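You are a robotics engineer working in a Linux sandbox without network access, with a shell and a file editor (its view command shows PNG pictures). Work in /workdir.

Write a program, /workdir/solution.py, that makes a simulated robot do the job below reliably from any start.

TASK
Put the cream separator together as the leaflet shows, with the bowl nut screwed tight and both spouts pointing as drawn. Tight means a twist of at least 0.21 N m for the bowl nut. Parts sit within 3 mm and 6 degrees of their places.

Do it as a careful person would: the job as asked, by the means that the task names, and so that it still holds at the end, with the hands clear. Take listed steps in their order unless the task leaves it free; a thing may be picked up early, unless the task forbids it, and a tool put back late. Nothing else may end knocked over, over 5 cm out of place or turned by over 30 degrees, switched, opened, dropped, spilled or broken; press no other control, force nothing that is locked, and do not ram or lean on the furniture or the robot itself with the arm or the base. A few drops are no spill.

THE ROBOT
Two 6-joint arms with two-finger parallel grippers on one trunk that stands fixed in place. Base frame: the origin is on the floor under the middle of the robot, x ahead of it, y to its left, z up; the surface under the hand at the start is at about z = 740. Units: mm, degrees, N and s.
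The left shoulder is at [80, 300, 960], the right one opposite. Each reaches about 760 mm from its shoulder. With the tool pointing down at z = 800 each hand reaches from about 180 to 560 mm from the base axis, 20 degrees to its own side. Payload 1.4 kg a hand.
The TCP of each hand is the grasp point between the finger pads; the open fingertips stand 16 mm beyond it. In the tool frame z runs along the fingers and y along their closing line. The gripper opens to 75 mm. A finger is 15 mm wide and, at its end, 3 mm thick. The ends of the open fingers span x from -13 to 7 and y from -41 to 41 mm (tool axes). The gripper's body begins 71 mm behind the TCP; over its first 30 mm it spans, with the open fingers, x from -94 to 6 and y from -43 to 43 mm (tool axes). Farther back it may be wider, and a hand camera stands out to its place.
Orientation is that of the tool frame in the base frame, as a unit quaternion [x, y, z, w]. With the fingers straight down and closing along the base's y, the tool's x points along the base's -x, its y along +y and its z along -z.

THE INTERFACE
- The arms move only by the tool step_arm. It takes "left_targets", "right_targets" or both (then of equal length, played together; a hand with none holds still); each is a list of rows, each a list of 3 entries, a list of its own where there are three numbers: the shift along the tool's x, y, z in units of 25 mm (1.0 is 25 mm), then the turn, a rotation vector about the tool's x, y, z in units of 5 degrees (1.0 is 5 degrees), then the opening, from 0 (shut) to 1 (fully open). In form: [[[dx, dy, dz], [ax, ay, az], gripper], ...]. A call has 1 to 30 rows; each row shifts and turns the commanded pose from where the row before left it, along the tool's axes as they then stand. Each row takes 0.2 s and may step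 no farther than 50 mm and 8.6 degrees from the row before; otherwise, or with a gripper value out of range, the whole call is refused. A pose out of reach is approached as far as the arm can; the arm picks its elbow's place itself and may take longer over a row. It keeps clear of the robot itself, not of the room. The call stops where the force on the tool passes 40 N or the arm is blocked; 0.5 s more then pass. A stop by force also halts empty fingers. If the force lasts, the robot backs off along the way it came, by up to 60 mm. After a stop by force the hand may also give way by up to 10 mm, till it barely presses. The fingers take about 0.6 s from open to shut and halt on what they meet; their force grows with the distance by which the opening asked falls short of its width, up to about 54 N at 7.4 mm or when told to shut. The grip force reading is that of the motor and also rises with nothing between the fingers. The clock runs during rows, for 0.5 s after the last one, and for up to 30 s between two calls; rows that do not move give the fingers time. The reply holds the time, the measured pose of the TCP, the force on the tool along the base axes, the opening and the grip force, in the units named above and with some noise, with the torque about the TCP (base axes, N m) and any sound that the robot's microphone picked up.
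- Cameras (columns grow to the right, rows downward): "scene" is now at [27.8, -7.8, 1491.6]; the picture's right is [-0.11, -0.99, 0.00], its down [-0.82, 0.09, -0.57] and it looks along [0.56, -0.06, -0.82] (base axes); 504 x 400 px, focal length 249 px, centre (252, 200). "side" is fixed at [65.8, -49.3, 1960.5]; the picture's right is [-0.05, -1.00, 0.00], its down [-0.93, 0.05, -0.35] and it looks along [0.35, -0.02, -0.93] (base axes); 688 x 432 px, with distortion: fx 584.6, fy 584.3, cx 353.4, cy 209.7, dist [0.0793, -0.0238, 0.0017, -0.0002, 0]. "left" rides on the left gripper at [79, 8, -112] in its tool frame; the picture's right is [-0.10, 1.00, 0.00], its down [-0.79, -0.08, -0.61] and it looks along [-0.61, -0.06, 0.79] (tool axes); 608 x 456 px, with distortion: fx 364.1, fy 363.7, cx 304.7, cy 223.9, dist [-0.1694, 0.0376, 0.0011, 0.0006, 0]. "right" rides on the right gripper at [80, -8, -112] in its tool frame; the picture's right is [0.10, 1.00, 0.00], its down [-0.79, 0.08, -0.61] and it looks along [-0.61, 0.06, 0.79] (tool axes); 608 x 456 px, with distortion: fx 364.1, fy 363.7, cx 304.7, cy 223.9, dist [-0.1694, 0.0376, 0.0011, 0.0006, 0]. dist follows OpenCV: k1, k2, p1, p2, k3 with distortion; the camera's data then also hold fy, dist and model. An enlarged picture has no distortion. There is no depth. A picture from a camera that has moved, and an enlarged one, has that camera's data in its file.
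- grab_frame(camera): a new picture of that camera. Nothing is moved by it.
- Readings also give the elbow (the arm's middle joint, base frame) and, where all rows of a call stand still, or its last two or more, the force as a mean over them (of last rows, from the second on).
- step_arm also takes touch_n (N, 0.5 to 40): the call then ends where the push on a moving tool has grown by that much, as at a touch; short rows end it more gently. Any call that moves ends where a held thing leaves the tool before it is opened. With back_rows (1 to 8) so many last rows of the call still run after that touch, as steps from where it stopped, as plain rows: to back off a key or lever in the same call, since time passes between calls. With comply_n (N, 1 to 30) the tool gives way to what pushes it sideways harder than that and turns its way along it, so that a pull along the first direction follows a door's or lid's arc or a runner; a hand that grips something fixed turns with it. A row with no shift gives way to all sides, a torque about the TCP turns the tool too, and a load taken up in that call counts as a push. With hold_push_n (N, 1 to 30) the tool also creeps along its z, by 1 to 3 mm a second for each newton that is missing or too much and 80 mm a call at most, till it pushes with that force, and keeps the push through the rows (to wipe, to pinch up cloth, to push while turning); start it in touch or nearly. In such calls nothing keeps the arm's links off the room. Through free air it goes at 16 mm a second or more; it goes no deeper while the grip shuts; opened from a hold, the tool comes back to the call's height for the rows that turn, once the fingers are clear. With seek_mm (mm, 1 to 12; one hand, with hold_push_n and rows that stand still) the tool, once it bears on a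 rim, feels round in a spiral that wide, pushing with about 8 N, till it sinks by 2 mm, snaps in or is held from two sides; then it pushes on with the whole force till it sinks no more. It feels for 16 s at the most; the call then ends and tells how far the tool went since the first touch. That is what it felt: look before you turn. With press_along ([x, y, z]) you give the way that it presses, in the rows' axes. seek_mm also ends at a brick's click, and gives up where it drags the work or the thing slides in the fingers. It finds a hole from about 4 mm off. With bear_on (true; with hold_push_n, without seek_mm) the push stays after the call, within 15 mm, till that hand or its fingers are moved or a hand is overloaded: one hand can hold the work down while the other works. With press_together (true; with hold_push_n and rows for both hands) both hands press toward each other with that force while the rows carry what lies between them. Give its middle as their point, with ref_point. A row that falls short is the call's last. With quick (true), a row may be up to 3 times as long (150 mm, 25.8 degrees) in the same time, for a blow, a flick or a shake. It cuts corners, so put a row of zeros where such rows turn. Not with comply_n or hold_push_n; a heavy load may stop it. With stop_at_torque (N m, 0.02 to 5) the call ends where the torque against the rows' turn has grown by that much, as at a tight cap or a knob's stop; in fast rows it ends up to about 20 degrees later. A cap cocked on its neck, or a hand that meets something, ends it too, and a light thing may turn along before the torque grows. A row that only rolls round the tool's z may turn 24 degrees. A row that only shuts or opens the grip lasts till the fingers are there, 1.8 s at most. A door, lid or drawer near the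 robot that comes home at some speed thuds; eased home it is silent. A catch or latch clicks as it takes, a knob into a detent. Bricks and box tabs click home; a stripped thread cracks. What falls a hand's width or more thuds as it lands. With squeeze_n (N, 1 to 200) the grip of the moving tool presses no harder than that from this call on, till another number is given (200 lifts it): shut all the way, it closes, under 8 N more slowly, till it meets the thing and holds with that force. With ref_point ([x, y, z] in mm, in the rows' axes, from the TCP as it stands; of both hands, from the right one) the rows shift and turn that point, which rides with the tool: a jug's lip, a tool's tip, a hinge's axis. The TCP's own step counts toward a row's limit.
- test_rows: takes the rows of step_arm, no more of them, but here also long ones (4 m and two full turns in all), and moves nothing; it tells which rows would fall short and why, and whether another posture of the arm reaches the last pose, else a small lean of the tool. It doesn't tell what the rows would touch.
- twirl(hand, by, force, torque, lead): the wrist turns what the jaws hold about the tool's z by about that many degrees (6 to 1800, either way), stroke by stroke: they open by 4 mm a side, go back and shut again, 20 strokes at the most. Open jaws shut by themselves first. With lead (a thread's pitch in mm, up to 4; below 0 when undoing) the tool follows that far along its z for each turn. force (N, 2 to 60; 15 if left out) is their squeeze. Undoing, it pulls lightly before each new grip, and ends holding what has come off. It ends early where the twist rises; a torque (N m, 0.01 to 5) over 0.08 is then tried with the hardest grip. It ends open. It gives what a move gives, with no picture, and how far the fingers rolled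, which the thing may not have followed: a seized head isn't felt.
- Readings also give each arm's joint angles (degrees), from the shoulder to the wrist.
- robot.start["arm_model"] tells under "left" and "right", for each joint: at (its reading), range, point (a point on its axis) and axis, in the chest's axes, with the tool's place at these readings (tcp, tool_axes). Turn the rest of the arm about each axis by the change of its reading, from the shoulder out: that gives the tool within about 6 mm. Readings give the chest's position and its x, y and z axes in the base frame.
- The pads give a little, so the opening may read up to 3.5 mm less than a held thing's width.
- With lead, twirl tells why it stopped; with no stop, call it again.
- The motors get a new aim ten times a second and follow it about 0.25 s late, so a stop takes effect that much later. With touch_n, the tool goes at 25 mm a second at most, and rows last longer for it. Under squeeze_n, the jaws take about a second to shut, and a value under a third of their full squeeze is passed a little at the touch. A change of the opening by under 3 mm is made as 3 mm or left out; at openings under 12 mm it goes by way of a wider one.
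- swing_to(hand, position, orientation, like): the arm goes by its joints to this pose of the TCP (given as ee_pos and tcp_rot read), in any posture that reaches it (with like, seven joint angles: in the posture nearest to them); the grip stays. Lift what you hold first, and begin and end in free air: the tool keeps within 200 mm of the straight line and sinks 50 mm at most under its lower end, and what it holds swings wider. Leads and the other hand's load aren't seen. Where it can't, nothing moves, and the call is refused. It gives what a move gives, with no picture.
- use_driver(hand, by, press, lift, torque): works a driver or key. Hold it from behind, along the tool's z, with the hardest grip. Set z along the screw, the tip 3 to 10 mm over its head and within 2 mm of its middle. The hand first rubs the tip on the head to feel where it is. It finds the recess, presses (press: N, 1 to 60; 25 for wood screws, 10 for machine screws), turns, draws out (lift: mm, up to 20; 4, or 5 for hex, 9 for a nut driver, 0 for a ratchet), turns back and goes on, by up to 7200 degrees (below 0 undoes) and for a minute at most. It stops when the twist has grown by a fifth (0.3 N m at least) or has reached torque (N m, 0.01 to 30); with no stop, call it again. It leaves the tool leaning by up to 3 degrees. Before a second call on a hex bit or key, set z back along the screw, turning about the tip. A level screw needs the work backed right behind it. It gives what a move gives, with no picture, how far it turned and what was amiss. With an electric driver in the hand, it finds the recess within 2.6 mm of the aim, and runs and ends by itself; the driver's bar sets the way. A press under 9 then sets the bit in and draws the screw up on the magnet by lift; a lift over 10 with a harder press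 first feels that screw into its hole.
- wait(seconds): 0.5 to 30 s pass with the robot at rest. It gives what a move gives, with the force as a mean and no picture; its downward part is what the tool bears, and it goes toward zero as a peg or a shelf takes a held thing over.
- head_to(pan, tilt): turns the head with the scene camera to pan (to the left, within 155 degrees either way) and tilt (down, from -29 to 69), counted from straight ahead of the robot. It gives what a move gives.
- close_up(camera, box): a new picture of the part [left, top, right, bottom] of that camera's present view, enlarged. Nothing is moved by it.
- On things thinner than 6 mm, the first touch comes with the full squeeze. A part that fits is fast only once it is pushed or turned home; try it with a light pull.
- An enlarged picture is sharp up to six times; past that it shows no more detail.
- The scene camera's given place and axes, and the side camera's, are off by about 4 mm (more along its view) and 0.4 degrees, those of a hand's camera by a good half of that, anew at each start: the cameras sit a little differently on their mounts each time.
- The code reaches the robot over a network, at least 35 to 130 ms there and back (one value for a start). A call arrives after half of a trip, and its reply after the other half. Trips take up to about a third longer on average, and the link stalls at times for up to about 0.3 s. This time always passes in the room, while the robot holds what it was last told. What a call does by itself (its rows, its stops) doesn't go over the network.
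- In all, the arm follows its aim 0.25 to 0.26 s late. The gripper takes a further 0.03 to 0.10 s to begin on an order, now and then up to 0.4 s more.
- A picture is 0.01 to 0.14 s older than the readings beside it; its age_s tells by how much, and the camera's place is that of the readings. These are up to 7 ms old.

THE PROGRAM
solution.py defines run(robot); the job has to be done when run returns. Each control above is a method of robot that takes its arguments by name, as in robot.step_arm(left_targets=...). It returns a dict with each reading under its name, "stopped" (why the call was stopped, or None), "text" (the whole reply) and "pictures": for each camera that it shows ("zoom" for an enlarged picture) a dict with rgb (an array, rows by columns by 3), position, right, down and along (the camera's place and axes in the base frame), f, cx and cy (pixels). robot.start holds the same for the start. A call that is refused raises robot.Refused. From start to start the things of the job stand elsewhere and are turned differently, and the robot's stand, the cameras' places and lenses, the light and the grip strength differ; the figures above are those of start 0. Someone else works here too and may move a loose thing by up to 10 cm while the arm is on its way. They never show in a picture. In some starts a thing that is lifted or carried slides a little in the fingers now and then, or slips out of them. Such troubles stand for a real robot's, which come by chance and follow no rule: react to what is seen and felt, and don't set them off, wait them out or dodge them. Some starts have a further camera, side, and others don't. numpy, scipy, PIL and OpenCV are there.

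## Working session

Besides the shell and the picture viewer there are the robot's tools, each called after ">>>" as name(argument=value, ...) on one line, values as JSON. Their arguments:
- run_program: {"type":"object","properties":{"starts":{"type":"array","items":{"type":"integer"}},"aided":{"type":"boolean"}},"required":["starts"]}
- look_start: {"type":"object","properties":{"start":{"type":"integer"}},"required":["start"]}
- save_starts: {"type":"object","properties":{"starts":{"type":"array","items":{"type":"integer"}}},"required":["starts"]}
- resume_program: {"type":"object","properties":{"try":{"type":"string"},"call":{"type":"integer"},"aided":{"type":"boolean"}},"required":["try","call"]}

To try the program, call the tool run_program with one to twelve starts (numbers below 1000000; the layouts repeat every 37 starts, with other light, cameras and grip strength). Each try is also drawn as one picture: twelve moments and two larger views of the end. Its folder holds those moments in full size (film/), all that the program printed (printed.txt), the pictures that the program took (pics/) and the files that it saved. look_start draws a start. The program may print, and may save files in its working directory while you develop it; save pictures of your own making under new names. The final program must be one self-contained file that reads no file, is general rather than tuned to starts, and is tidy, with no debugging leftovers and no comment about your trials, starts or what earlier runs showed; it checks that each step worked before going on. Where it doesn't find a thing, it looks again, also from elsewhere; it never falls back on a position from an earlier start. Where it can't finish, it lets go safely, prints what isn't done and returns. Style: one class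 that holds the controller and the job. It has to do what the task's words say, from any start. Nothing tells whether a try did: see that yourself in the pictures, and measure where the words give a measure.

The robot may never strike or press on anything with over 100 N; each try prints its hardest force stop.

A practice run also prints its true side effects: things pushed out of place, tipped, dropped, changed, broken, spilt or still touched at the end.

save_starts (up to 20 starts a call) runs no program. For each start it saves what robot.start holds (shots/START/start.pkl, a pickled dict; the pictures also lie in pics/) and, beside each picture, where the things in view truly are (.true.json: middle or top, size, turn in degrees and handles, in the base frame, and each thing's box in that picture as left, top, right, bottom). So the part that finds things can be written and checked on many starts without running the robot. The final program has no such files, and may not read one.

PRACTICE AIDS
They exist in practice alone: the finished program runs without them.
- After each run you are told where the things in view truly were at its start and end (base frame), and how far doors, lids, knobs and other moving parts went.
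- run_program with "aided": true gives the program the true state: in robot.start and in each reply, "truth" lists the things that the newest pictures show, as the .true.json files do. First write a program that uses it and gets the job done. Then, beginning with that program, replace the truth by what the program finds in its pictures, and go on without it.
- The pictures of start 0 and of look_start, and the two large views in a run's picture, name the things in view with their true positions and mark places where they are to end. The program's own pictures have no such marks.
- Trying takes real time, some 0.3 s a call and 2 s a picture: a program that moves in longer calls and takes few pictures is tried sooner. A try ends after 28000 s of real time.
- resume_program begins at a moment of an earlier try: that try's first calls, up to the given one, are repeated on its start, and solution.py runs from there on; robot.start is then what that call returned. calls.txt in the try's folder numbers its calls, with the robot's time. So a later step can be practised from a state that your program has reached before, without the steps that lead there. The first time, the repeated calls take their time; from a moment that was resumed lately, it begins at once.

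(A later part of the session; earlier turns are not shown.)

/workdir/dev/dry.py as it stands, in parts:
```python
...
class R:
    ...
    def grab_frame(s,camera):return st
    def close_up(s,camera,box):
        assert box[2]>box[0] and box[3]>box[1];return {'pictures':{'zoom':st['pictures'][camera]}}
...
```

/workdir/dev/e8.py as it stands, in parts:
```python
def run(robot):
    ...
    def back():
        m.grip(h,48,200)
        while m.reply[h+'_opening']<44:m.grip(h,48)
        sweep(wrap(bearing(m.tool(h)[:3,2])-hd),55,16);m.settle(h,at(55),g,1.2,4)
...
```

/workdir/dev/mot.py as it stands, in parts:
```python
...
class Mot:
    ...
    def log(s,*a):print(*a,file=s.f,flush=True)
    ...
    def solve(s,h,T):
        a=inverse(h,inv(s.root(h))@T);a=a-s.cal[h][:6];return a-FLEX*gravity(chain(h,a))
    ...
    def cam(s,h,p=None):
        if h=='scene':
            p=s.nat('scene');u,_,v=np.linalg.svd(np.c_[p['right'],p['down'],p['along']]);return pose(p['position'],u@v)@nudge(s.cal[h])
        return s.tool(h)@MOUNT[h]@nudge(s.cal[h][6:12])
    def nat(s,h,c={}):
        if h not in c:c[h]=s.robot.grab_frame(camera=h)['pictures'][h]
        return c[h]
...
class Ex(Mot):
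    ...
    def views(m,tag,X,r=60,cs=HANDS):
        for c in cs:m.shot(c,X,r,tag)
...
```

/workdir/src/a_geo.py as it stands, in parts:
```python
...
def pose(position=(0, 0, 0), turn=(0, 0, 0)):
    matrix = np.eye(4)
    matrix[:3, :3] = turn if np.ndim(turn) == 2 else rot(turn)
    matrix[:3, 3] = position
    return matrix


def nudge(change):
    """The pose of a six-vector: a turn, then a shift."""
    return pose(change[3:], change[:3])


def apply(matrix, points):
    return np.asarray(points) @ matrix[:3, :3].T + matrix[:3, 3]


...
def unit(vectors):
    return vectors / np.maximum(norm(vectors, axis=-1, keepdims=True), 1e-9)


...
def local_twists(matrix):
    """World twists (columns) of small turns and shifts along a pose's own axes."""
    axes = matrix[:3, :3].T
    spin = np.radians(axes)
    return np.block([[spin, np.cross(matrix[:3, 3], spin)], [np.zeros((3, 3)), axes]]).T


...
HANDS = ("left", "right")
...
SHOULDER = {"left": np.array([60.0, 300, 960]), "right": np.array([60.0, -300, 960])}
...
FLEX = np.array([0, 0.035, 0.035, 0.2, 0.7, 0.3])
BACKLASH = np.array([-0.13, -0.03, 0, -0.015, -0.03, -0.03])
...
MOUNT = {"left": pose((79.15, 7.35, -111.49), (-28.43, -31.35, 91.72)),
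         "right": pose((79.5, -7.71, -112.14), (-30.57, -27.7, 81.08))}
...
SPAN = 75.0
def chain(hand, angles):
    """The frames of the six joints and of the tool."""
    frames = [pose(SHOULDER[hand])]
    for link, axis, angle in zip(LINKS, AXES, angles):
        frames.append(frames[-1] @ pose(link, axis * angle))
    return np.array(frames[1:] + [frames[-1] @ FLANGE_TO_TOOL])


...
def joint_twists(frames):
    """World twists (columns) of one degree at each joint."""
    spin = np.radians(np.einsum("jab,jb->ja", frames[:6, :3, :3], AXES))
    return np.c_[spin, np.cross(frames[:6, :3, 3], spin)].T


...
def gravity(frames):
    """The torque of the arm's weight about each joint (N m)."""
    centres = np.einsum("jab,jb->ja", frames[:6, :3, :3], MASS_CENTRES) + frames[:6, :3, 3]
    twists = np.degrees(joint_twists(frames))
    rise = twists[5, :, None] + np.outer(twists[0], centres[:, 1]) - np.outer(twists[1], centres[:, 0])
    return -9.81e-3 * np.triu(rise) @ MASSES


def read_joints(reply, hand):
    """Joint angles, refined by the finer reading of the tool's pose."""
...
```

View /workdir/v/a.png

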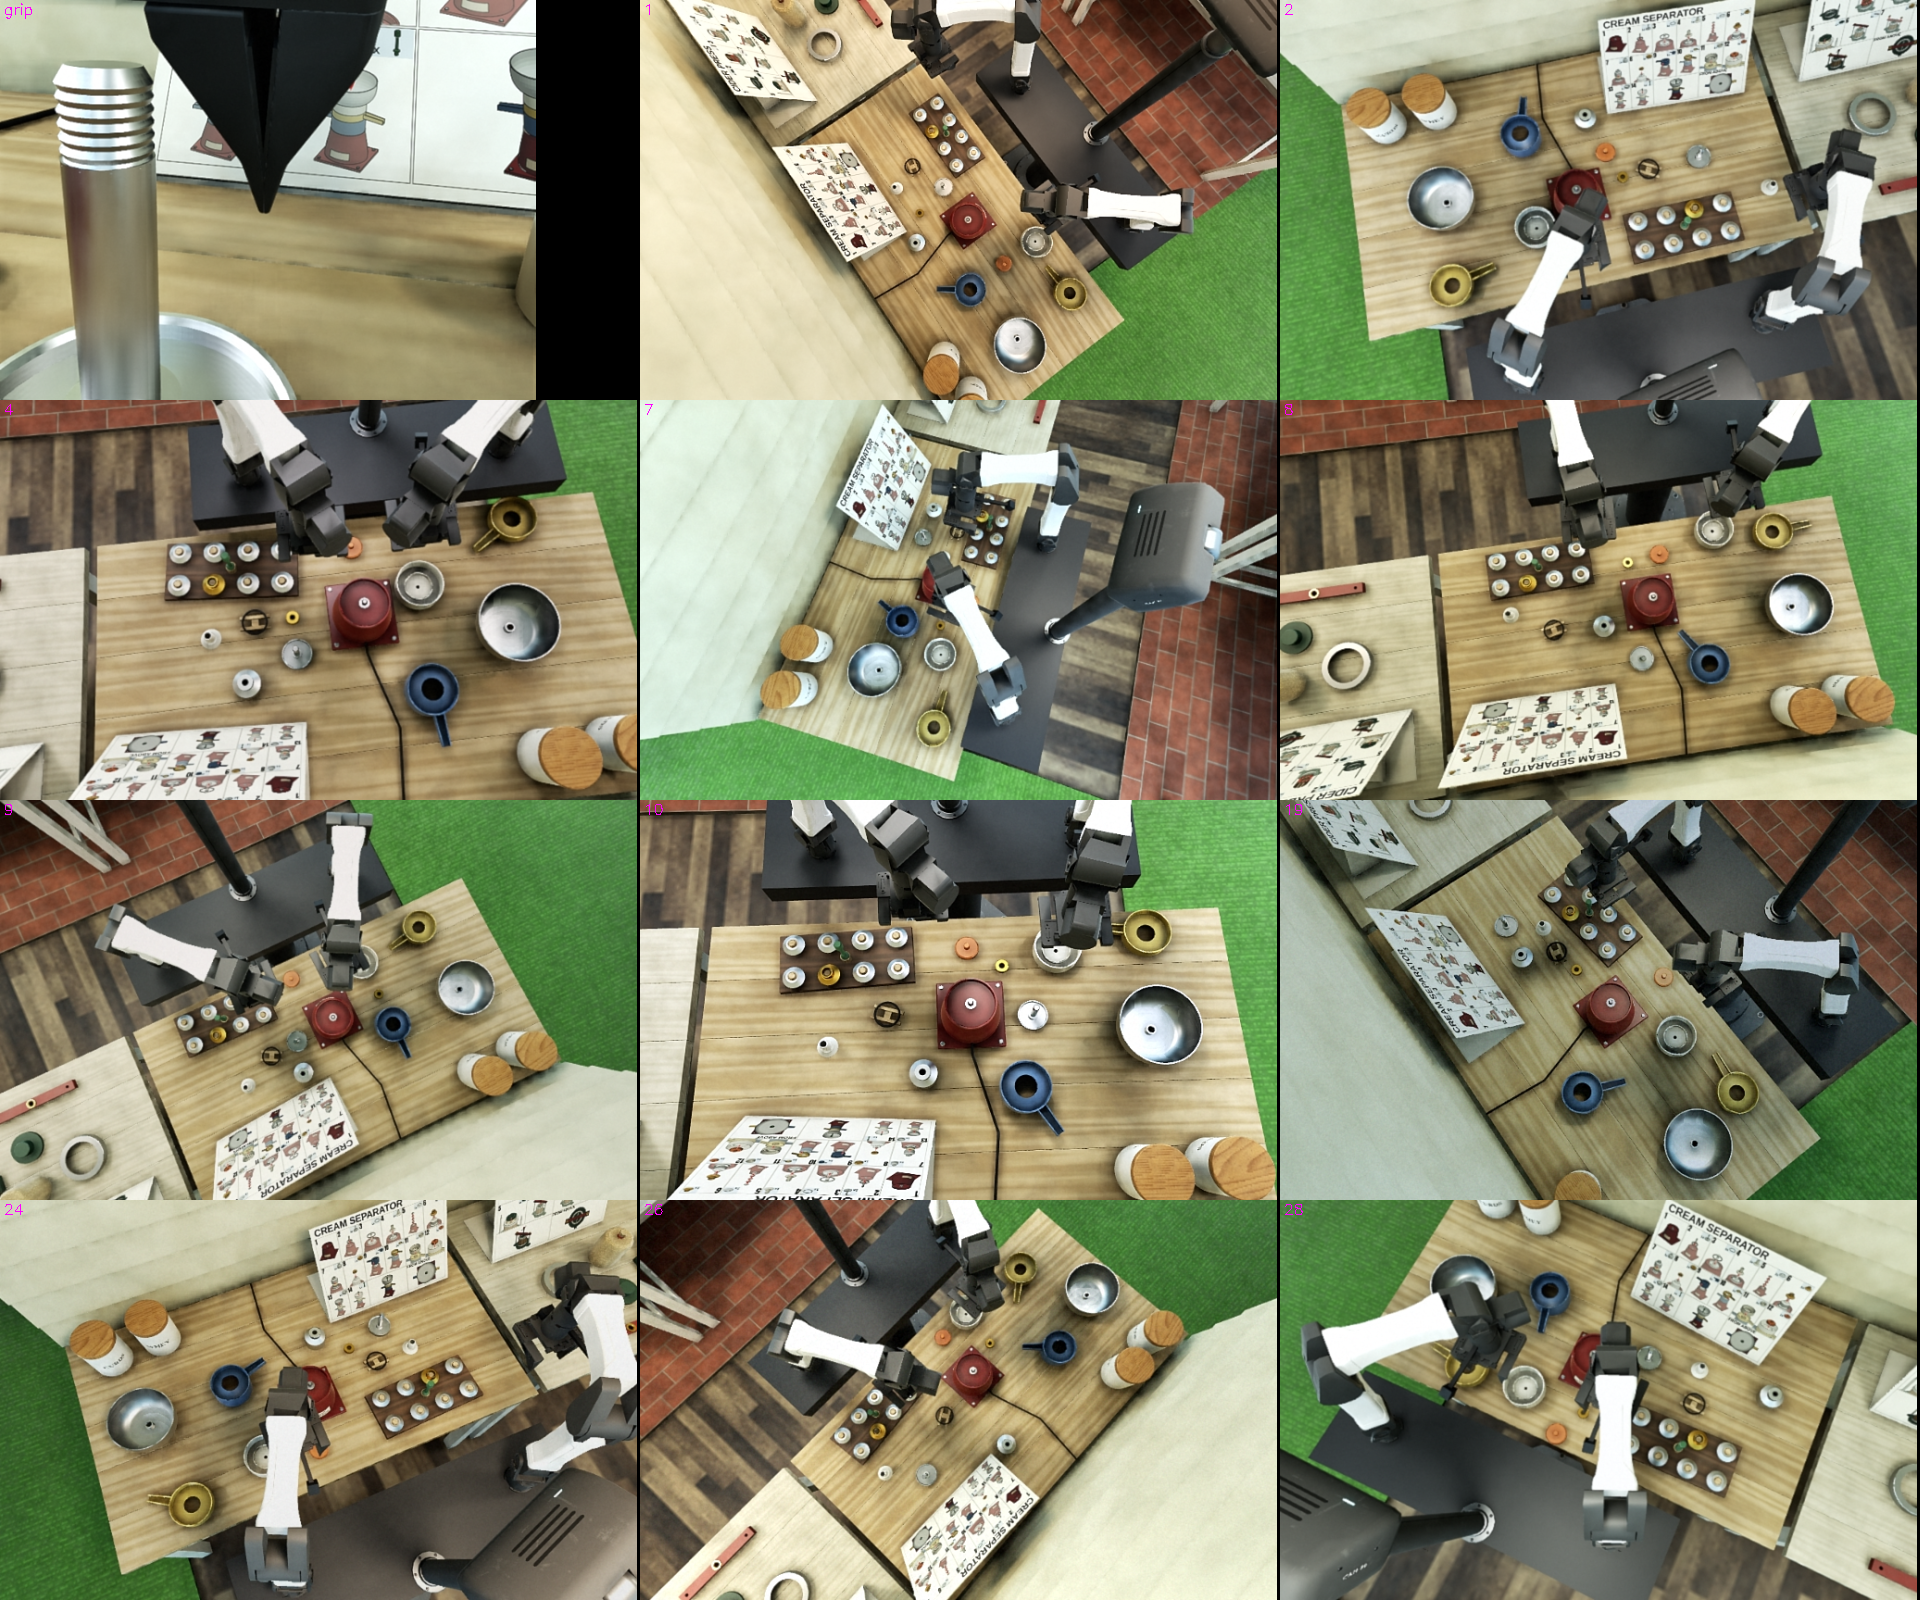

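```bash
cd /workdir/src; cat > b_shapes.py <<'E'


# ------------------------------------------------------------------ shapes

TABLE = 740.0
BOARD, PEG, RING_REST, SOCKET = TABLE + 12, TABLE + 23, TABLE + 9, TABLE + 16
PEGS = np.array([(x, y, 0) for x in (-41, 41) for y in (123, 41, -41, -123)])


def box(x, y, z):
    return np.array(list(product(x, y, z)), float)


def polyline(*points):
    return list(zip(points, points[1:]))


def rectangle(x, y, z):
    return polyline((x[0], y[0], z), (x[1], y[0], z), (x[1], y[1], z), (x[0], y[1], z), (x[0], y[0], z))


def shape(colour, profile=(), smooth=(), lines=(), blocks=()):
    """A turned profile (radius, height), with straight edges and convex blocks added.

    The profile runs anticlockwise; its corners listed in smooth show no edge.
    """
    profile = np.array(profile, float).reshape(-1, 2)
    corners = np.vstack([np.c_[side * profile[:, 0], 0 * profile[:, 0], profile[:, 1]] for side in (1, -1)] + list(blocks))
    middle = (corners.min(0) + corners.max(0)) / 2
    return Record(colour=colour, profile=profile, smooth=smooth, lines=np.array(lines, float).reshape(-1, 2, 3),
                  blocks=blocks, hulls=[np.unique(ConvexHull(block).equations.round(5), axis=0) for block in blocks],
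                  middle=middle, bound=norm(corners - middle, axis=1).max(),
                  radius=profile[:, 0].max(initial=0), height=corners[:, 2].max())


def cup(height, inside):
    """The profile of the parts that stack on the base's rim."""
    return [(47, 0), (49, 0), (52, 3), (52, 6.5), (56, 6.5), (56, height), (53.6, height), (52.6, height - 1.5)] + inside


def spout(colour, height, inside, root, tip):
    """A cup with a channel along x, whose floor and rim heights are given at its root and tip."""
    lines, blocks = [], [np.r_[box([54], (-11, 11), (root[0], root[0] + 2)), box([121], (-11, 11), (tip[0], tip[0] + 2))]]
    for side in (1, -1):
        lines += polyline((56, 11 * side, root[1]), (122, 11 * side, tip[1]), (120, 11 * side, tip[0]), (56, 11 * side, root[0]))
        lines += polyline((56, 8.5 * side, root[1]), (122, 8.5 * side, tip[1]))
        blocks.append(np.r_[box([54], (8.6 * side, 10.9 * side), root), box([120], (8.6 * side, 10.9 * side), tip)])
    return shape(colour, cup(height, inside), lines=lines, blocks=blocks)


def finger(side):
    """A finger, with its pad in the plane y = 0."""
    mirror = np.array([1, side, 1])
    tip, waist = box((-4.5, 6.5), (0, 3), [15]), box((-33, 6.5), (1, 7.5), [-13])
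    knee, root = box((-62, 6.5), (2, 17), [-37]), box((-94, 6.5), (3, 24), (-53, -70))
    lines = polyline((6.5, 2.9, 12), (6.5, 7.2, -11)) + polyline((6.5, 9.4, -18), (6.5, 21, -46))
    lines += polyline((-6.5, 0.1, 13), (-19, 0.5, 0)) + polyline((-22, 0.6, -3), (-44, 1.4, -24))
    lines += polyline((6.5, 0.6, 15), (6.5, 2, 15)) + polyline((5, 0, 15), (-3, 0, 15))
    return shape("black", lines=np.array(lines) * mirror,
                 blocks=[np.r_[a, b] * mirror for a, b in polyline(tip, waist, knee, root)])


SHAPES = {
    "base": shape("red", [(0, 0), (72, 9), (57.2, 100), (57, 111.5), (54, 111.5), (52.5, 109.5), (52.5, 99.5), (12, 99.6),
                          (12, 105.8), (6.5, 105.8), (6.5, 113), (2.7, 120), (0, 120)],
                  lines=rectangle((-76, 76), (-76, 76), 8), blocks=[box((-75, 75), (-75, 75), (0, 7.5))]),
    "bottom": shape("steel", [(0, 0), (35, 0), (35, 10.2), (33.8, 10.2), (32.5, 8), (32.5, 4), (11, 4), (11, 16.3), (7, 16.3),
                              (7, 64), (7, 77.5), (5.3, 79.7), (0, 79.7)], smooth=(9,)),
    "ring": shape("black", [(27.2, 0), (30.3, 0), (31, 0.7), (31, 3.3), (30.3, 4), (27.2, 4), (26.5, 3.3), (26.5, 0.7), (27.2, 0)],
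                  smooth=(0, 1, 4, 5, 8)),
    "cone": shape("white", [(22, 0), (24, 0.3), (15.3, 8), (10.6, 8), (10.6, 35.1), (8.3, 38.8), (7.4, 38.8), (7.4, 6), (22, 0)],
                  smooth=(0, 7, 8)),
    "disc": shape("steel", [(24, 0), (26, 0.6), (15.5, 9.8), (10.9, 9.8), (10.9, 8), (15, 8), (24, 0)], smooth=(0, 4, 5, 6)),
    "neck": shape("brass", [(24, 0), (26, 0.6), (15.5, 9.8), (13.6, 9.8), (13.6, 20.6), (10.9, 20.6), (10.9, 8), (15, 8), (24, 0)],
                  smooth=(0, 7, 8)),
    "hood": shape("steel", [(29, 0), (31.3, 0), (31.4, 34.2), (17.5, 46.6), (17.5, 58.3), (7.3, 58.5), (7.3, 55), (15, 55), (15, 45),
                            (29, 33), (29, 0)], smooth=(6, 7, 8, 9, 10)),
    "nut": shape("brass", [(7.2, 0), (15.8, 0.3), (15.9, 10.5), (14.8, 11.6), (7.2, 11.6), (7.2, 0)], smooth=(0, 5)),
    "milk": spout("blue", 58.5, [(52.6, 41), (24, 53.6), (24, 51), (47, 40), (47, 0)], (38, 54), (28, 42)),
    "cream": spout("yellow", 33.5, [(52.6, 15.6), (21.5, 19.2), (21.5, 17), (47, 13), (47, 0)], (13, 29), (3, 17)),
    "chamber": shape("white", cup(42.6, [(52.6, 9.3), (34, 9.3), (34, 18.5), (31, 18.5), (31, 9.3), (4.4, 9.3), (4.4, 6), (47, 6),
                                         (47, 0)])),
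    "float": shape("orange", [(0, 0), (26.4, 0), (29, 2.6), (29, 9.6), (26, 12.7), (7, 12.7), (7, 24.7), (6, 25.7), (0, 25.7)]),
    "tank": shape("steel", [(47, 0), (49, 0), (52, 3), (52, 6.5), (57, 6.5), (73, 18), (83, 36), (87.5, 58), (88, 84), (85.5, 84),
                            (85, 58), (80.5, 37), (71, 20), (55, 10), (8.5, 10), (8.5, 30), (6.2, 30), (6.2, 6), (47, 6), (47, 0)],
                  smooth=(5, 6, 7, 10, 11, 12, 13)),
    "plug": shape("green", [(0, 0), (3.5, 0), (5.5, 4), (5.5, 18), (10, 18), (10, 19.5), (4.5, 23), (4.5, 67.6), (9, 71.5), (9, 88.5),
                            (7.5, 90), (0, 90)]),
    "peg": shape(None, [(12.5, 0), (12.5, 19), (9.2, 19), (9.2, 23.5), (7.5, 25), (0, 25)]),
    "rack": shape(None, [(12, 12), (12, 34), (6.5, 34), (6.5, 12)], blocks=[box((-80, 80), (-162, 162), (0, 12))]),
    "rest": shape(None, lines=rectangle((-38, 38), (9, 17), 9) + rectangle((-38, 38), (-17, -9), 9),
                  blocks=[box((-38, 38), (-17, 17), (0, 8.8))]),
    "finger+": finger(1),
    "finger-": finger(-1),
    "palm": shape(None, blocks=[box((-94, 6.5), (-43, 43), (-64, -100))]),
}


def outline(form, eye, step):
    """Points, tangents and surface normals along a shape's edges and its silhouette from an eye."""
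    rows = [np.zeros((0, 9))]
    sides = np.diff(form.profile, axis=0)
    normals = unit(sides[:, ::-1] * (1, -1))
    facing = np.arctan2(eye[1], eye[0])

    def turned(angle, *sections):
        return [np.c_[r * np.cos(angle), r * np.sin(angle), z + 0 * angle] for r, z in sections]

    for i, corner in enumerate(form.profile):
        if corner[0] > 1 and i not in form.smooth:
            angle = facing + np.linspace(0, 2 * np.pi, int(np.clip(2 * np.pi * corner[0] / step, 10, 120)), endpoint=False)
            point, normal = turned(angle, corner, unit(normals[max(i - 1, 0):i + 1].sum(0)))
            rows.append(np.c_[point, -np.sin(angle), np.cos(angle), 0 * angle, normal])
    for corner, side, normal in zip(form.profile, sides, normals):
        if normal[0] > 0.01 and norm(side) > 2.5:
            cosine = (corner[0] - normal[1] * (eye[2] - corner[1]) / normal[0]) / max(norm(eye[:2]), 1e-6)
            if abs(cosine) < 1:
                count = int(max(1, 1.5 * norm(side) / step))
                section = corner + np.outer(np.tile(np.arange(count) + 0.5, 2) / count, side)
                angle = facing + np.arccos(cosine) * np.repeat((1, -1), count)
                rows.append(np.hstack(turned(angle, section.T, unit(side), normal)))
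    for start, end in form.lines:
        count = int(max(1, norm(end - start) / step))
        point = start + np.outer((np.arange(count) + 0.5) / count, end - start)
        rows.append(np.c_[point, np.tile(unit(end - start), (count, 1)), 15 * unit(eye - point)])
    return np.split(np.vstack(rows), 3, axis=1)


def surface(form, count):
    """Points spread evenly over the turned surface, just outside it."""
    sides = np.diff(form.profile, axis=0)
    area = np.r_[0, np.cumsum(norm(sides, axis=1) * (form.profile[1:, 0] + form.profile[:-1, 0]))]
    along = np.interp((np.arange(count) + 0.5) / count * area[-1], area, np.arange(len(area)))
    index = along.astype(int)
    r, z = (form.profile[index] + sides[index] * (along % 1)[:, None] + 0.2 * unit(sides[index, ::-1] * (1, -1))).T
    angle = 2.39996 * np.arange(count)
    return np.c_[r * np.cos(angle), r * np.sin(angle), z]


def hides(form, eye, points):
    """Which points a shape hides from an eye, all in the shape's frame."""
    hidden = np.zeros(len(points), bool)
    rays = unit(eye - points)
    near = np.flatnonzero(norm(np.cross(form.middle - points, rays), axis=1) < form.bound + 1)
    if len(near) and len(form.profile):
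        (px, py, pz), (dx, dy, dz) = points[near].T[..., None], rays[near].T[..., None]
        (r0, z0), (dr, rise) = form.profile[:-1].T, np.diff(form.profile, axis=0).T
        rise = np.where(abs(rise) < 0.01, 0.01, rise)
        radius, growth = r0 + dr / rise * (pz - z0), dr / rise * dz
        a, b, c = dx**2 + dy**2 - growth**2, px * dx + py * dy - radius * growth, px**2 + py**2 - radius**2
        square = b * b - a * c
        for sign in (1, -1):
            way = (sign * np.sqrt(abs(square)) - b) / (a + 1e-12)
            hidden[near] |= ((square > 0) & (way > 0.05) & (abs((pz + way * dz - z0) / rise - 0.5) <= 0.5)
                             & (way < norm(eye - points[near], axis=1)[:, None])).any(1)
    for hull in form.hulls if len(near) else ():
        here, there = points[near] @ hull[:, :3].T + hull[:, 3], hull[:, :3] @ eye + hull[:, 3]
        way = here / (here - there + 1e-12)
        hidden[near] |= np.where(here > there, way, 0).max(1, initial=0) < np.where(here < there, way, 1).min(1, initial=1)
    return hidden


def distance(form, points):
    """The distance of points from a shape's surface; at its blocks a lower bound."""
    gaps = [(points @ hull[:, :3].T + hull[:, 3]).max(1) for hull in form.hulls]
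    if len(form.profile):
        (r0, z0), (dr, dz) = form.profile[:-1].T, np.diff(form.profile, axis=0).T
        r, z = np.hypot(points[:, :1], points[:, 1:2]) - r0, points[:, 2:] - z0
        share = np.clip((r * dr + z * dz) / (dr**2 + dz**2), 0, 1)
        inside = (((z >= 0) != (z >= dz)) & ((z * dr - r * dz) * dz > 0)).sum(1) % 2
        gaps.append(np.hypot(r - share * dr, z - share * dz).min(1) * (1 - 2 * inside))
    return np.min(gaps, axis=0)
E
cat > c_pics.py <<'E'


# ------------------------------------------------------------------ pictures

# Brightness, redness and yellowness against the table's wood: the middle and the spread.
COLOURS = {
    "red": ((-0.7, 0.65, -0.15), (0.7, 0.35, 0.4)),
    "orange": ((-0.2, 0.5, 0.4), (0.6, 0.25, 0.45)),
    "yellow": ((-0.2, -0.03, 0.55), (0.6, 0.15, 0.35)),
    "brass": ((-0.2, 0.1, 0.9), (0.9, 0.3, 0.6)),
    "green": ((-0.5, -0.6, -0.5), (0.7, 0.3, 0.4)),
    "blue": ((-0.6, -0.55, -0.95), (0.8, 0.35, 0.45)),
    "white": ((0.2, -0.17, -0.4), (0.6, 0.13, 0.22)),
    "steel": ((0.0, -0.17, -0.42), (0.9, 0.15, 0.27)),
    "black": ((-1.7, -0.15, -0.45), (0.8, 0.4, 0.5)),
}


def unknown(spread):
    """Quantities to be estimated, with their prior spread about zero."""
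    return Record(value=np.zeros(len(spread)), spread=np.maximum(spread, 1e-3))


def body(kind, anchor, spread=(0, 0, 0, 15, 15, 0), hand=None):
    """A thing whose pose is anchor, a fitted change, then offset; in a hand, counted from its tool."""
    return Record(kind=kind, form=SHAPES[kind], anchor=anchor, change=unknown(spread), offset=np.eye(4), hand=hand)


def placed(thing):
    return thing.anchor @ nudge(thing.change.value) @ thing.offset


def spot(thing):
    return placed(thing)[:3, 3]


def without(things, *others):
    return [thing for thing in things if not any(thing is other for other in others)]


def grid(*ranges):
    return np.stack(np.meshgrid(*ranges, indexing="ij"), -1).reshape(-1, len(ranges)).astype(float)


def steps(reach, step):
    return np.arange(-int(reach / step), int(reach / step) + 1) * step


def project(lens, points):
    depth = np.maximum(points[..., 2], 1)
    x, y = points[..., 0] / depth, points[..., 1] / depth
    if lens.get("dist") is not None:
        k1, k2, p1, p2, k3 = map(float, lens["dist"])
        square = np.minimum(x * x + y * y, 2)
        gain = 1 + square * (k1 + square * (k2 + square * k3)) + 2 * p1 * y + 2 * p2 * x
        x, y = x * gain + p2 * square, y * gain + p1 * square
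    return np.stack([x * lens["f"] + lens["cx"] - 0.5, y * lens.get("fy", lens["f"]) + lens["cy"] - 0.5], -1)


def in_picture(lens, points, border=4):
    pixels = project(lens, points)
    size = np.array(lens["rgb"].shape[1::-1])
    return (points[..., 2] > 30) & (pixels > border).all(-1) & (pixels < size - 1 - border).all(-1)


def across(lens, to_camera, points, tangents):
    """The pixels of edge points and the edges' normals in the picture."""
    pixels = project(lens, apply(to_camera, points))
    along = unit(project(lens, apply(to_camera, points + 0.01 * tangents)) - pixels)
    return pixels, along[:, ::-1] * (1, -1)


def sample(image, pixels):
    pixels = pixels.astype(np.float32, copy=False)
    return np.concatenate([cv2.remap(image, pixels[i:i + 30000], None, cv2.INTER_LINEAR) for i in range(0, len(pixels), 30000)])


def tones(rgb, floor):
    """Logarithmic brightness, redness and yellowness; the floor damps the grain of dark pixels."""
    logs = np.log(cv2.GaussianBlur(rgb.astype(np.float32), (0, 0), 0.7) + floor)
    return logs @ np.float32([[1 / 3, 1, 0.5], [1 / 3, -1, 0.5], [1 / 3, 0, -1]])


def edge_field(view, blur):
    """Edge strength and direction, as a vector at twice the edge's angle."""
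    if blur not in view.fields:
        gx, gy = (cv2.Sobel(view.image, -1, *order, scale=0.25) for order in ((1, 0), (0, 1)))
        xx, yy, xy = (np.einsum("ijk,ijk->ij", a, b) for a, b in ((gx, gx), (gy, gy), (gx, gy)))
        field = np.dstack([xx - yy, 2 * xy]) / (xx + yy + 0.12**2)[..., None]
        view.fields[blur] = cv2.GaussianBlur(field, (0, 0), blur) * float(np.hypot(1, 0.7 * blur))
    return view.fields[blur]


def colour_field(view, colour):
    if colour not in view.fields:
        middle, spread = np.float32(COLOURS[colour])
        excess = (tones(view.lens["rgb"], 12) - view.wood - middle) / spread
        view.fields[colour] = 1 / (1 + np.einsum("ijk,ijk->ij", excess, excess) ** 3)
    return view.fields[colour]


def find_edges(image, pixels, normals, reach):
    """The offsets and strengths of the four strongest edges along each normal."""
    line = np.arange(-reach - 2, reach + 3)
    spots = pixels[:, None] + line[:, None] * normals[:, None]
    limit = np.array(image.shape[1::-1]) - 1
    strip = np.array([sample(image, np.clip(spots + k * normals[:, None, ::-1] * (1, -1), 0, limit)) for k in range(-2, 3)])
    mean = strip.mean(0)
    slope = norm(mean[:, 2:] - mean[:, :-2], axis=2)
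    crossing = norm(strip[3] - strip[1], axis=2)[:, 2:-2]
    before, here, after = slope[:, :-2], slope[:, 1:-1], slope[:, 2:]
    peak = (here > before) & (here >= after) & (here > 0.035) & (crossing < 0.6 * here + 0.02)
    offset = line[2:-2] + peak * 0.5 * (before - after) / np.minimum(before - 2 * here + after, -1e-9)
    best = np.argsort(-here * peak, axis=1)[:, :4]
    return np.take_along_axis(offset, best, 1), np.take_along_axis(here * peak, best, 1)
E
cat > e_see.py <<'E'


class Assembler:
    """The controller of both arms and the job."""

    def __init__(self, robot):
        self.robot = robot
        self.reply = robot.start
        self.lenses = dict(robot.start["pictures"])
        self.wood = {}
        self.things = []
        self.base = None
        self.scene_error = unknown([0.4] * 3 + [4, 4, 8])
        self.arms = {}
        for hand in HANDS:
            angles = read_joints(self.reply, hand)
            self.arms[hand] = Record(
                angles=angles, command=angles.copy(), play=np.zeros(6), lash=np.zeros(6), opening=SPAN,
                zero=unknown([0.7, 0.7, 0.7, 3.5, 3.5, 3.5]), sag=unknown([0, 0.01, 0.01, 0.08, 0.2, 0.1]),
                root=unknown([0.6, 0.6, 0.1, 14, 10, 8]), mount=unknown([0.25] * 3 + [2, 2, 4]), slack=self.fresh_slack(),
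                grip=[body(kind, np.eye(4), np.zeros(6), hand) for kind in ("finger+", "finger-", "palm")])

    # -------------------------------------------------------------- frames
    # Each comes with its terms: the unknowns it depends on, and their world twists.

    @staticmethod
    def fresh_slack():
        """The part of the joints' errors that changes from one posture to the next."""
        return unknown([0.05, 0.04, 0.04, 0.06, 0.06, 0.06])

    def posture(self, hand):
        arm = self.arms[hand]
        return Record(angles=arm.angles + BACKLASH * arm.lash, load=gravity(chain(hand, arm.angles)),
                      slack=arm.slack, opening=self.reply[hand + "_opening"])

    def root(self, hand):
        return pose(SHOULDER[hand]) @ nudge(self.arms[hand].root.value) @ pose(-SHOULDER[hand])

    def tool_frame(self, hand, posture):
        arm = self.arms[hand]
        angles = posture.angles + arm.zero.value + (FLEX + arm.sag.value) * posture.load + posture.slack.value
        frames = self.root(hand) @ chain(hand, angles)
        twists = joint_twists(frames)
        return frames[-1], [(arm.zero, twists), (arm.sag, twists * posture.load), (posture.slack, twists),
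                            (arm.root, local_twists(pose(SHOULDER[hand])))]

    def tool(self, hand):
        return self.tool_frame(hand, self.posture(hand))[0]

    def mount(self, hand):
        return MOUNT[hand] @ nudge(self.arms[hand].mount.value)

    def camera_frame(self, view):
        """The camera's pose, the terms of its mount and those of the arm that carries it."""
        if view.camera == "scene":
            left, _, right = np.linalg.svd(np.c_[view.lens["right"], view.lens["down"], view.lens["along"]])
            camera = pose(view.lens["position"], left @ right) @ nudge(self.scene_error.value)
            return camera, [(self.scene_error, local_twists(camera))], []
        tool, terms = self.tool_frame(view.camera, view.posture)
        camera = tool @ self.mount(view.camera)
        return camera, [(self.arms[view.camera].mount, local_twists(camera))], terms

    def seen_from(self, view, camera, thing):
        """A thing's pose in the frame of a camera."""
        if thing.hand is None:
            return inv(camera) @ placed(thing)
        slide = {"finger+": 0.5, "finger-": -0.5}.get(thing.kind, 0) * view.posture.opening
        return inv(self.mount(thing.hand)) @ pose((0, slide, 0)) @ placed(thing)

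    # -------------------------------------------------------------- looking

    def view_of(self, camera, lens):
        return Record(camera=camera, lens=lens, image=tones(lens["rgb"], 60), fields={}, marks=[], wood=self.wood.get(camera),
                      posture=self.posture(camera) if camera in HANDS else None)

    def wide_view(self, camera):
        """A whole picture; the table's wood in it is the reference for colours."""
        self.lenses[camera] = self.robot.grab_frame(camera=camera)["pictures"][camera]
        view = self.view_of(camera, self.lenses[camera])
        eye = self.camera_frame(view)[0]
        table = apply(inv(eye), grid(range(300, 700, 16), range(-500, 500, 16), [TABLE]))
        table = table[self.visible(view, eye, table)]
        if len(table) > 60 or view.wood is None:
            pixels = project(view.lens, table) if len(table) else grid(range(0, 400, 9), range(0, 150, 9))
            view.wood = self.wood[camera] = np.median(sample(tones(view.lens["rgb"], 12), pixels[None])[0], axis=0)
        return view

    def close_view(self, camera, centre, radius):
        """An enlarged picture of a ball in space."""
        lens = self.lenses[camera]
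        eye = self.camera_frame(Record(camera=camera, lens=lens, posture=camera in HANDS and self.posture(camera)))[0]
        point = apply(inv(eye), centre)
        size = np.array(lens["rgb"].shape[1::-1])
        half = size * np.clip(radius * lens["f"] / max(point[2], 1) / size[1], 1 / 11, 0.48)
        middle = np.clip(project(lens, point), half, size - half)
        reply = self.robot.close_up(camera=camera, box=np.r_[middle - half, middle + half].round().astype(int).tolist())
        return self.view_of(camera, reply["pictures"]["zoom"])

    def table_view(self):
        """One sharp picture of the whole table, joined from enlarged pictures of the scene camera."""
        wide = self.wide_view("scene")
        lens, size = wide.lens, np.array(wide.lens["rgb"].shape[1::-1])
        corners = project(lens, apply(inv(self.camera_frame(wide)[0]), box((170, 800), (-680, 680), (TABLE, TABLE + 60))))
        low, high = np.maximum(corners.min(0), 0).astype(int), np.minimum(corners.max(0), size).astype(int)
        gain = 900 / lens["f"]
        joined = dict(lens, f=900.0, fy=900.0, dist=None, cx=float((lens["cx"] - low[0]) * gain), cy=float((lens["cy"] - low[1]) * gain))
        joined["rgb"] = np.zeros((*((high - low) * gain).astype(int)[::-1], 3), np.uint8)
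        counts = np.ceil((high - low) * gain / size).astype(int)
        tile = (high - low) / counts
        for index in grid(*map(range, counts)):
            edges = np.r_[np.maximum(low + index * tile - 3, 0), np.minimum(low + (index + 1) * tile + 3, size)]
            zoom = self.robot.close_up(camera="scene", box=edges.astype(int).tolist())["pictures"]["zoom"]
            scale = joined["f"] / zoom["f"]
            shift = [joined[c] - 0.5 - scale * (zoom[c] - 0.5) for c in ("cx", "cy")]
            cv2.warpAffine(zoom["rgb"], np.c_[scale * np.eye(2), shift], joined["rgb"].shape[1::-1], joined["rgb"],
                           cv2.INTER_LINEAR, cv2.BORDER_TRANSPARENT)
        return self.view_of("scene", joined)

    def visible(self, view, camera, points, thing=None):
        """Which points, given in the camera's frame, are in the picture and hidden by nothing."""
        shown = in_picture(view.lens, points)
        blockers = [other for other in without(self.things, thing) if other.hand in (None, view.camera)]
        blockers += without(self.arms[view.camera].grip, thing) if view.camera in HANDS else []
        if thing is not None and not thing.kind.startswith("finger"):
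            blockers.append(thing)
        for other in blockers[::-1]:
            back = inv(self.seen_from(view, camera, other))
            shown[shown] = ~hides(other.form, back[:3, 3], apply(back, points[shown]))
        return shown

    def edges_of(self, view, camera, thing, count):
        """About so many points on a thing's edges, less the hidden ones."""
        relative = self.seen_from(view, camera, thing)
        middle = apply(relative, thing.form.middle)
        scale = view.lens["f"] / max(middle[2], 40)
        if not in_picture(view.lens, middle, -thing.form.bound * scale):
            return None
        length = 2 * np.pi * np.delete(thing.form.profile[:, 0], thing.form.smooth).sum()
        points, tangents, normals = outline(thing.form, inv(relative)[:3, 3], max(length / count, 5 / scale))
        shown = self.visible(view, camera, apply(relative, points + 0.15 * normals), thing)
        return Record(thing=thing, points=points[shown], tangents=tangents[shown], scale=scale) if shown.sum() >= 8 else None

    # -------------------------------------------------------------- fitting

    def match(self, view, things, reach):
        """Note the picture's edges within a reach (mm) of the things' edges."""
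        camera = self.camera_frame(view)[0]
        view.marks = [mark for mark in (self.edges_of(view, camera, thing, 450) for thing in things) if mark]
        for mark in view.marks:
            mark.pixels, mark.normals = across(view.lens, self.seen_from(view, camera, mark.thing), mark.points, mark.tangents)
            mark.offsets, mark.strengths = find_edges(view.image, mark.pixels, mark.normals, int(max(2, reach * mark.scale)))

    def refine(self, views, free, width):
        """One robust least-squares step of the free unknowns; edges count within about a width (mm)."""
        ends = np.cumsum([len(block.value) for block in free])
        columns = {id(block): np.arange(end - len(block.value), end) for block, end in zip(free, ends)}
        matrix = np.diag(np.concatenate([block.spread**-2.0 for block in free]))
        pull = -matrix @ np.concatenate([block.value for block in free])
        for view in views:
            camera, mount_terms, arm_terms = self.camera_frame(view)
            for mark in view.marks:
                relative = self.seen_from(view, camera, mark.thing)
                points = apply(relative, mark.points)
                moved = ((project(view.lens, points + 0.01 * np.eye(4, 3)[:, None]) - mark.pixels) * mark.normals).sum(2)
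                slope = (moved[:3] - moved[3]).T @ camera[:3, :3].T / 0.01
                misses, sigma = mark.offsets - moved[3, :, None], max(0.5, width * mark.scale)
                trust = mark.strengths / (mark.strengths + 0.12) / (1 + (misses / sigma) ** 2) ** 2
                miss = misses[np.arange(len(misses)), trust.argmax(1)]
                mark.hits = ((abs(misses) < max(1, 0.4 * mark.scale)) & (mark.strengths > 0)).any(1)
                weight = trust.max(1) / (0.5**2 + (0.1 * mark.scale) ** 2) * min(1, 40 / len(miss))
                terms = [(block, -twists) for block, twists in mount_terms + ([] if mark.thing.hand else arm_terms)]
                terms.append((mark.thing.change, local_twists(camera @ relative @ inv(mark.thing.offset))))
                terms = [term for term in terms if id(term[0]) in columns]
                if terms:
                    index = np.concatenate([columns[id(block)] for block, _ in terms])
                    rows = np.c_[np.cross(apply(camera, points), slope), slope] @ np.hstack([twists for _, twists in terms])
                    matrix[np.ix_(index, index)] += rows.T @ (rows * weight[:, None])
                    pull[index] += rows.T @ (weight * miss)
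        change = np.linalg.solve(matrix, pull)
        for block in free:
            block.value = block.value + change[columns[id(block)]]

    def fit(self, views, things, free, reach=4.0, earlier=()):
        """Fit unknowns to the things' edges in the views. Returns the share of edge points that were met."""
        for span, widths in ((reach, reach * np.array([0.7, 0.5, 0.35, 0.25])), (2, (1, 0.7, 0.5, 0.4, 0.3, 0.3))):
            for view in views:
                self.match(view, [thing for thing in things if thing.hand in (None, view.camera)], span)
            for width in widths:
                self.refine([*views, *earlier], free, width)
        return self.agreement(views, things)

    @staticmethod
    def agreement(views, things):
        hits = [mark.hits for view in views for mark in view.marks if any(mark.thing is thing for thing in things)]
        return np.concatenate(hits).sum() / (sum(map(len, hits)) + 4) if hits else 0.0

    def likeness(self, view, thing, shifts, step, coloured=True):
        """How well the picture shows a thing at each shift (base axes) from its pose, for shifts a step apart."""
        camera = self.camera_frame(view)[0]
        relative, mark = self.seen_from(view, camera, thing), self.edges_of(view, camera, thing, 200)
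        if mark is None:
            return np.zeros(len(shifts))
        shifts = np.float32(shifts @ camera[:3, :3])[:, None]
        score = np.ones(len(shifts))
        if coloured:
            skin = apply(relative, surface(thing.form, 90))
            skin = np.float32(skin[self.visible(view, camera, skin, thing)])
            if len(skin) < 4:
                return np.zeros(len(shifts))
            score = sample(colour_field(view, thing.form.colour), project(view.lens, skin + shifts)).mean(1)
            score = np.sqrt(score) * (score > 0.2)
        likely = np.flatnonzero(score)
        nx, ny = across(view.lens, relative, mark.points, mark.tangents)[1].T
        wanted = np.float32(np.c_[nx * nx - ny * ny, 2 * nx * ny]).ravel() / (len(nx) + 4)
        field = edge_field(view, max(1, round(0.55 * step * mark.scale)))
        points = np.float32(apply(relative, mark.points))
        for start in range(0, len(likely), 2000):
            some = likely[start:start + 2000]
            score[some] *= sample(field, project(view.lens, points + shifts[some])).reshape(len(some), -1) @ wanted
        return score
E
cd ../dev; cat > build.sh <<'E'
cat /workdir/src/[a-z]_*.py > /workdir/dev/sol.py
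E
sh build.sh; cat > t.py <<'E'
import pickle
for s in (0,2,3):
    L=pickle.load(open(f'../runs/005_start{s}/log.pkl','rb'))
    print([(l[6],l[2]['rgb'].shape[:2],l[2]['f'],l[2].get('dist')) for l in L if l[0]=='pic' and l[1]=='scene'][:5],sum(l[0]=='pic' and l[1]=='scene' for l in L))
import numpy as np
for s in range(0,37,3):
    st=pickle.load(open(f'../shots/{s}/start.pkl','rb'));p=st['pictures'];print(st['head pan, tilt'],p['scene']['position'],p['scene']['f'],p['scene'].get('dist'),p['left']['f'],p['left']['rgb'].shape,p['left'].get('dist',[0])[0],p['right']['f'])
E
python t.py
```

```text
[(None, (400, 504), 248.6, None), ([90, 60, 200, 147], (400, 504), 1138.8, None), ([90, 130, 200, 217], (400, 504), 1138.8, None), ([90, 200, 200, 287], (400, 504), 1138.8, None), ([160, 60, 270, 147], (400, 504), 1138.8, None)] 16
[(None, (400, 504), 191.3, None), ([90, 60, 200, 147], (400, 504), 876.4, None), ([90, 130, 200, 217], (400, 504), 876.4, None), ([90, 200, 200, 287], (400, 504), 876.4, None), ([160, 60, 270, 147], (400, 504), 876.4, None)] 16
[(None, (400, 504), 229.7, None), ([90, 60, 200, 147], (400, 504), 1052.3, None), ([90, 130, 200, 217], (400, 504), 1052.3, None), ([90, 200, 200, 287], (400, 504), 1052.3, None), ([160, 60, 270, 147], (400, 504), 1052.3, None)] 16
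[-6.0, 55.4] [  27.8   -7.8 1491.6] 248.6 None 364.1 (456, 608, 3) -0.1694 364.1
[-4.8, 60.8] [  20.1   -5.5 1487.5] 229.7 None 364.1 (456, 608, 3) -0.1694 364.1
[0.8, 60.4] [2.070e+01 9.000e-01 1.488e+03] 222.1 None 364.1 (456, 608, 3) -0.1694 364.1
[9.2, 63.3] [  16.6   10.1 1484.7] 224.4 None 364.1 (456, 608, 3) -0.1694 364.1
[-6.4, 60.9] [  19.7   -7.4 1487.4] 207.2 None 364.1 (456, 608, 3) -0.1694 364.1
[16.1, 62.2] [  16.1   17.9 1485.9] 191.6 None 364.1 (456, 608, 3) -0.1694 364.1
[-1.3, 54.7] [  27.1   -1.7 1495. ] 206.2 None 364.1 (456, 608, 3) -0.1694 364.1
[-4.5, 62.3] [  18.4   -5.1 1485.9] 260.2 None 364.1 (456, 608, 3) -0.1694 364.1
[17.1, 65.0] [  12.6   18.  1482.9] 222.9 None 364.1 (456, 608, 3) -0.1694 364.1
[6.2, 59.6] [  21.4    7.3 1489. ] 194.1 None 364.1 (456, 608, 3) -0.1694 364.1
[-6.6, 60.6] [  20.1   -7.6 1487.8] 209.3 None 364.1 (456, 608, 3) -0.1694 364.1
[-2.3, 58.7] [  22.6   -2.8 1490. ] 238.3 None 364.1 (456, 608, 3) -0.1694 364.1
[6.8, 59.6] [  21.2    8.1 1489. ] 228.6 None 364.1 (456, 608, 3) -0.1694 364.1
```

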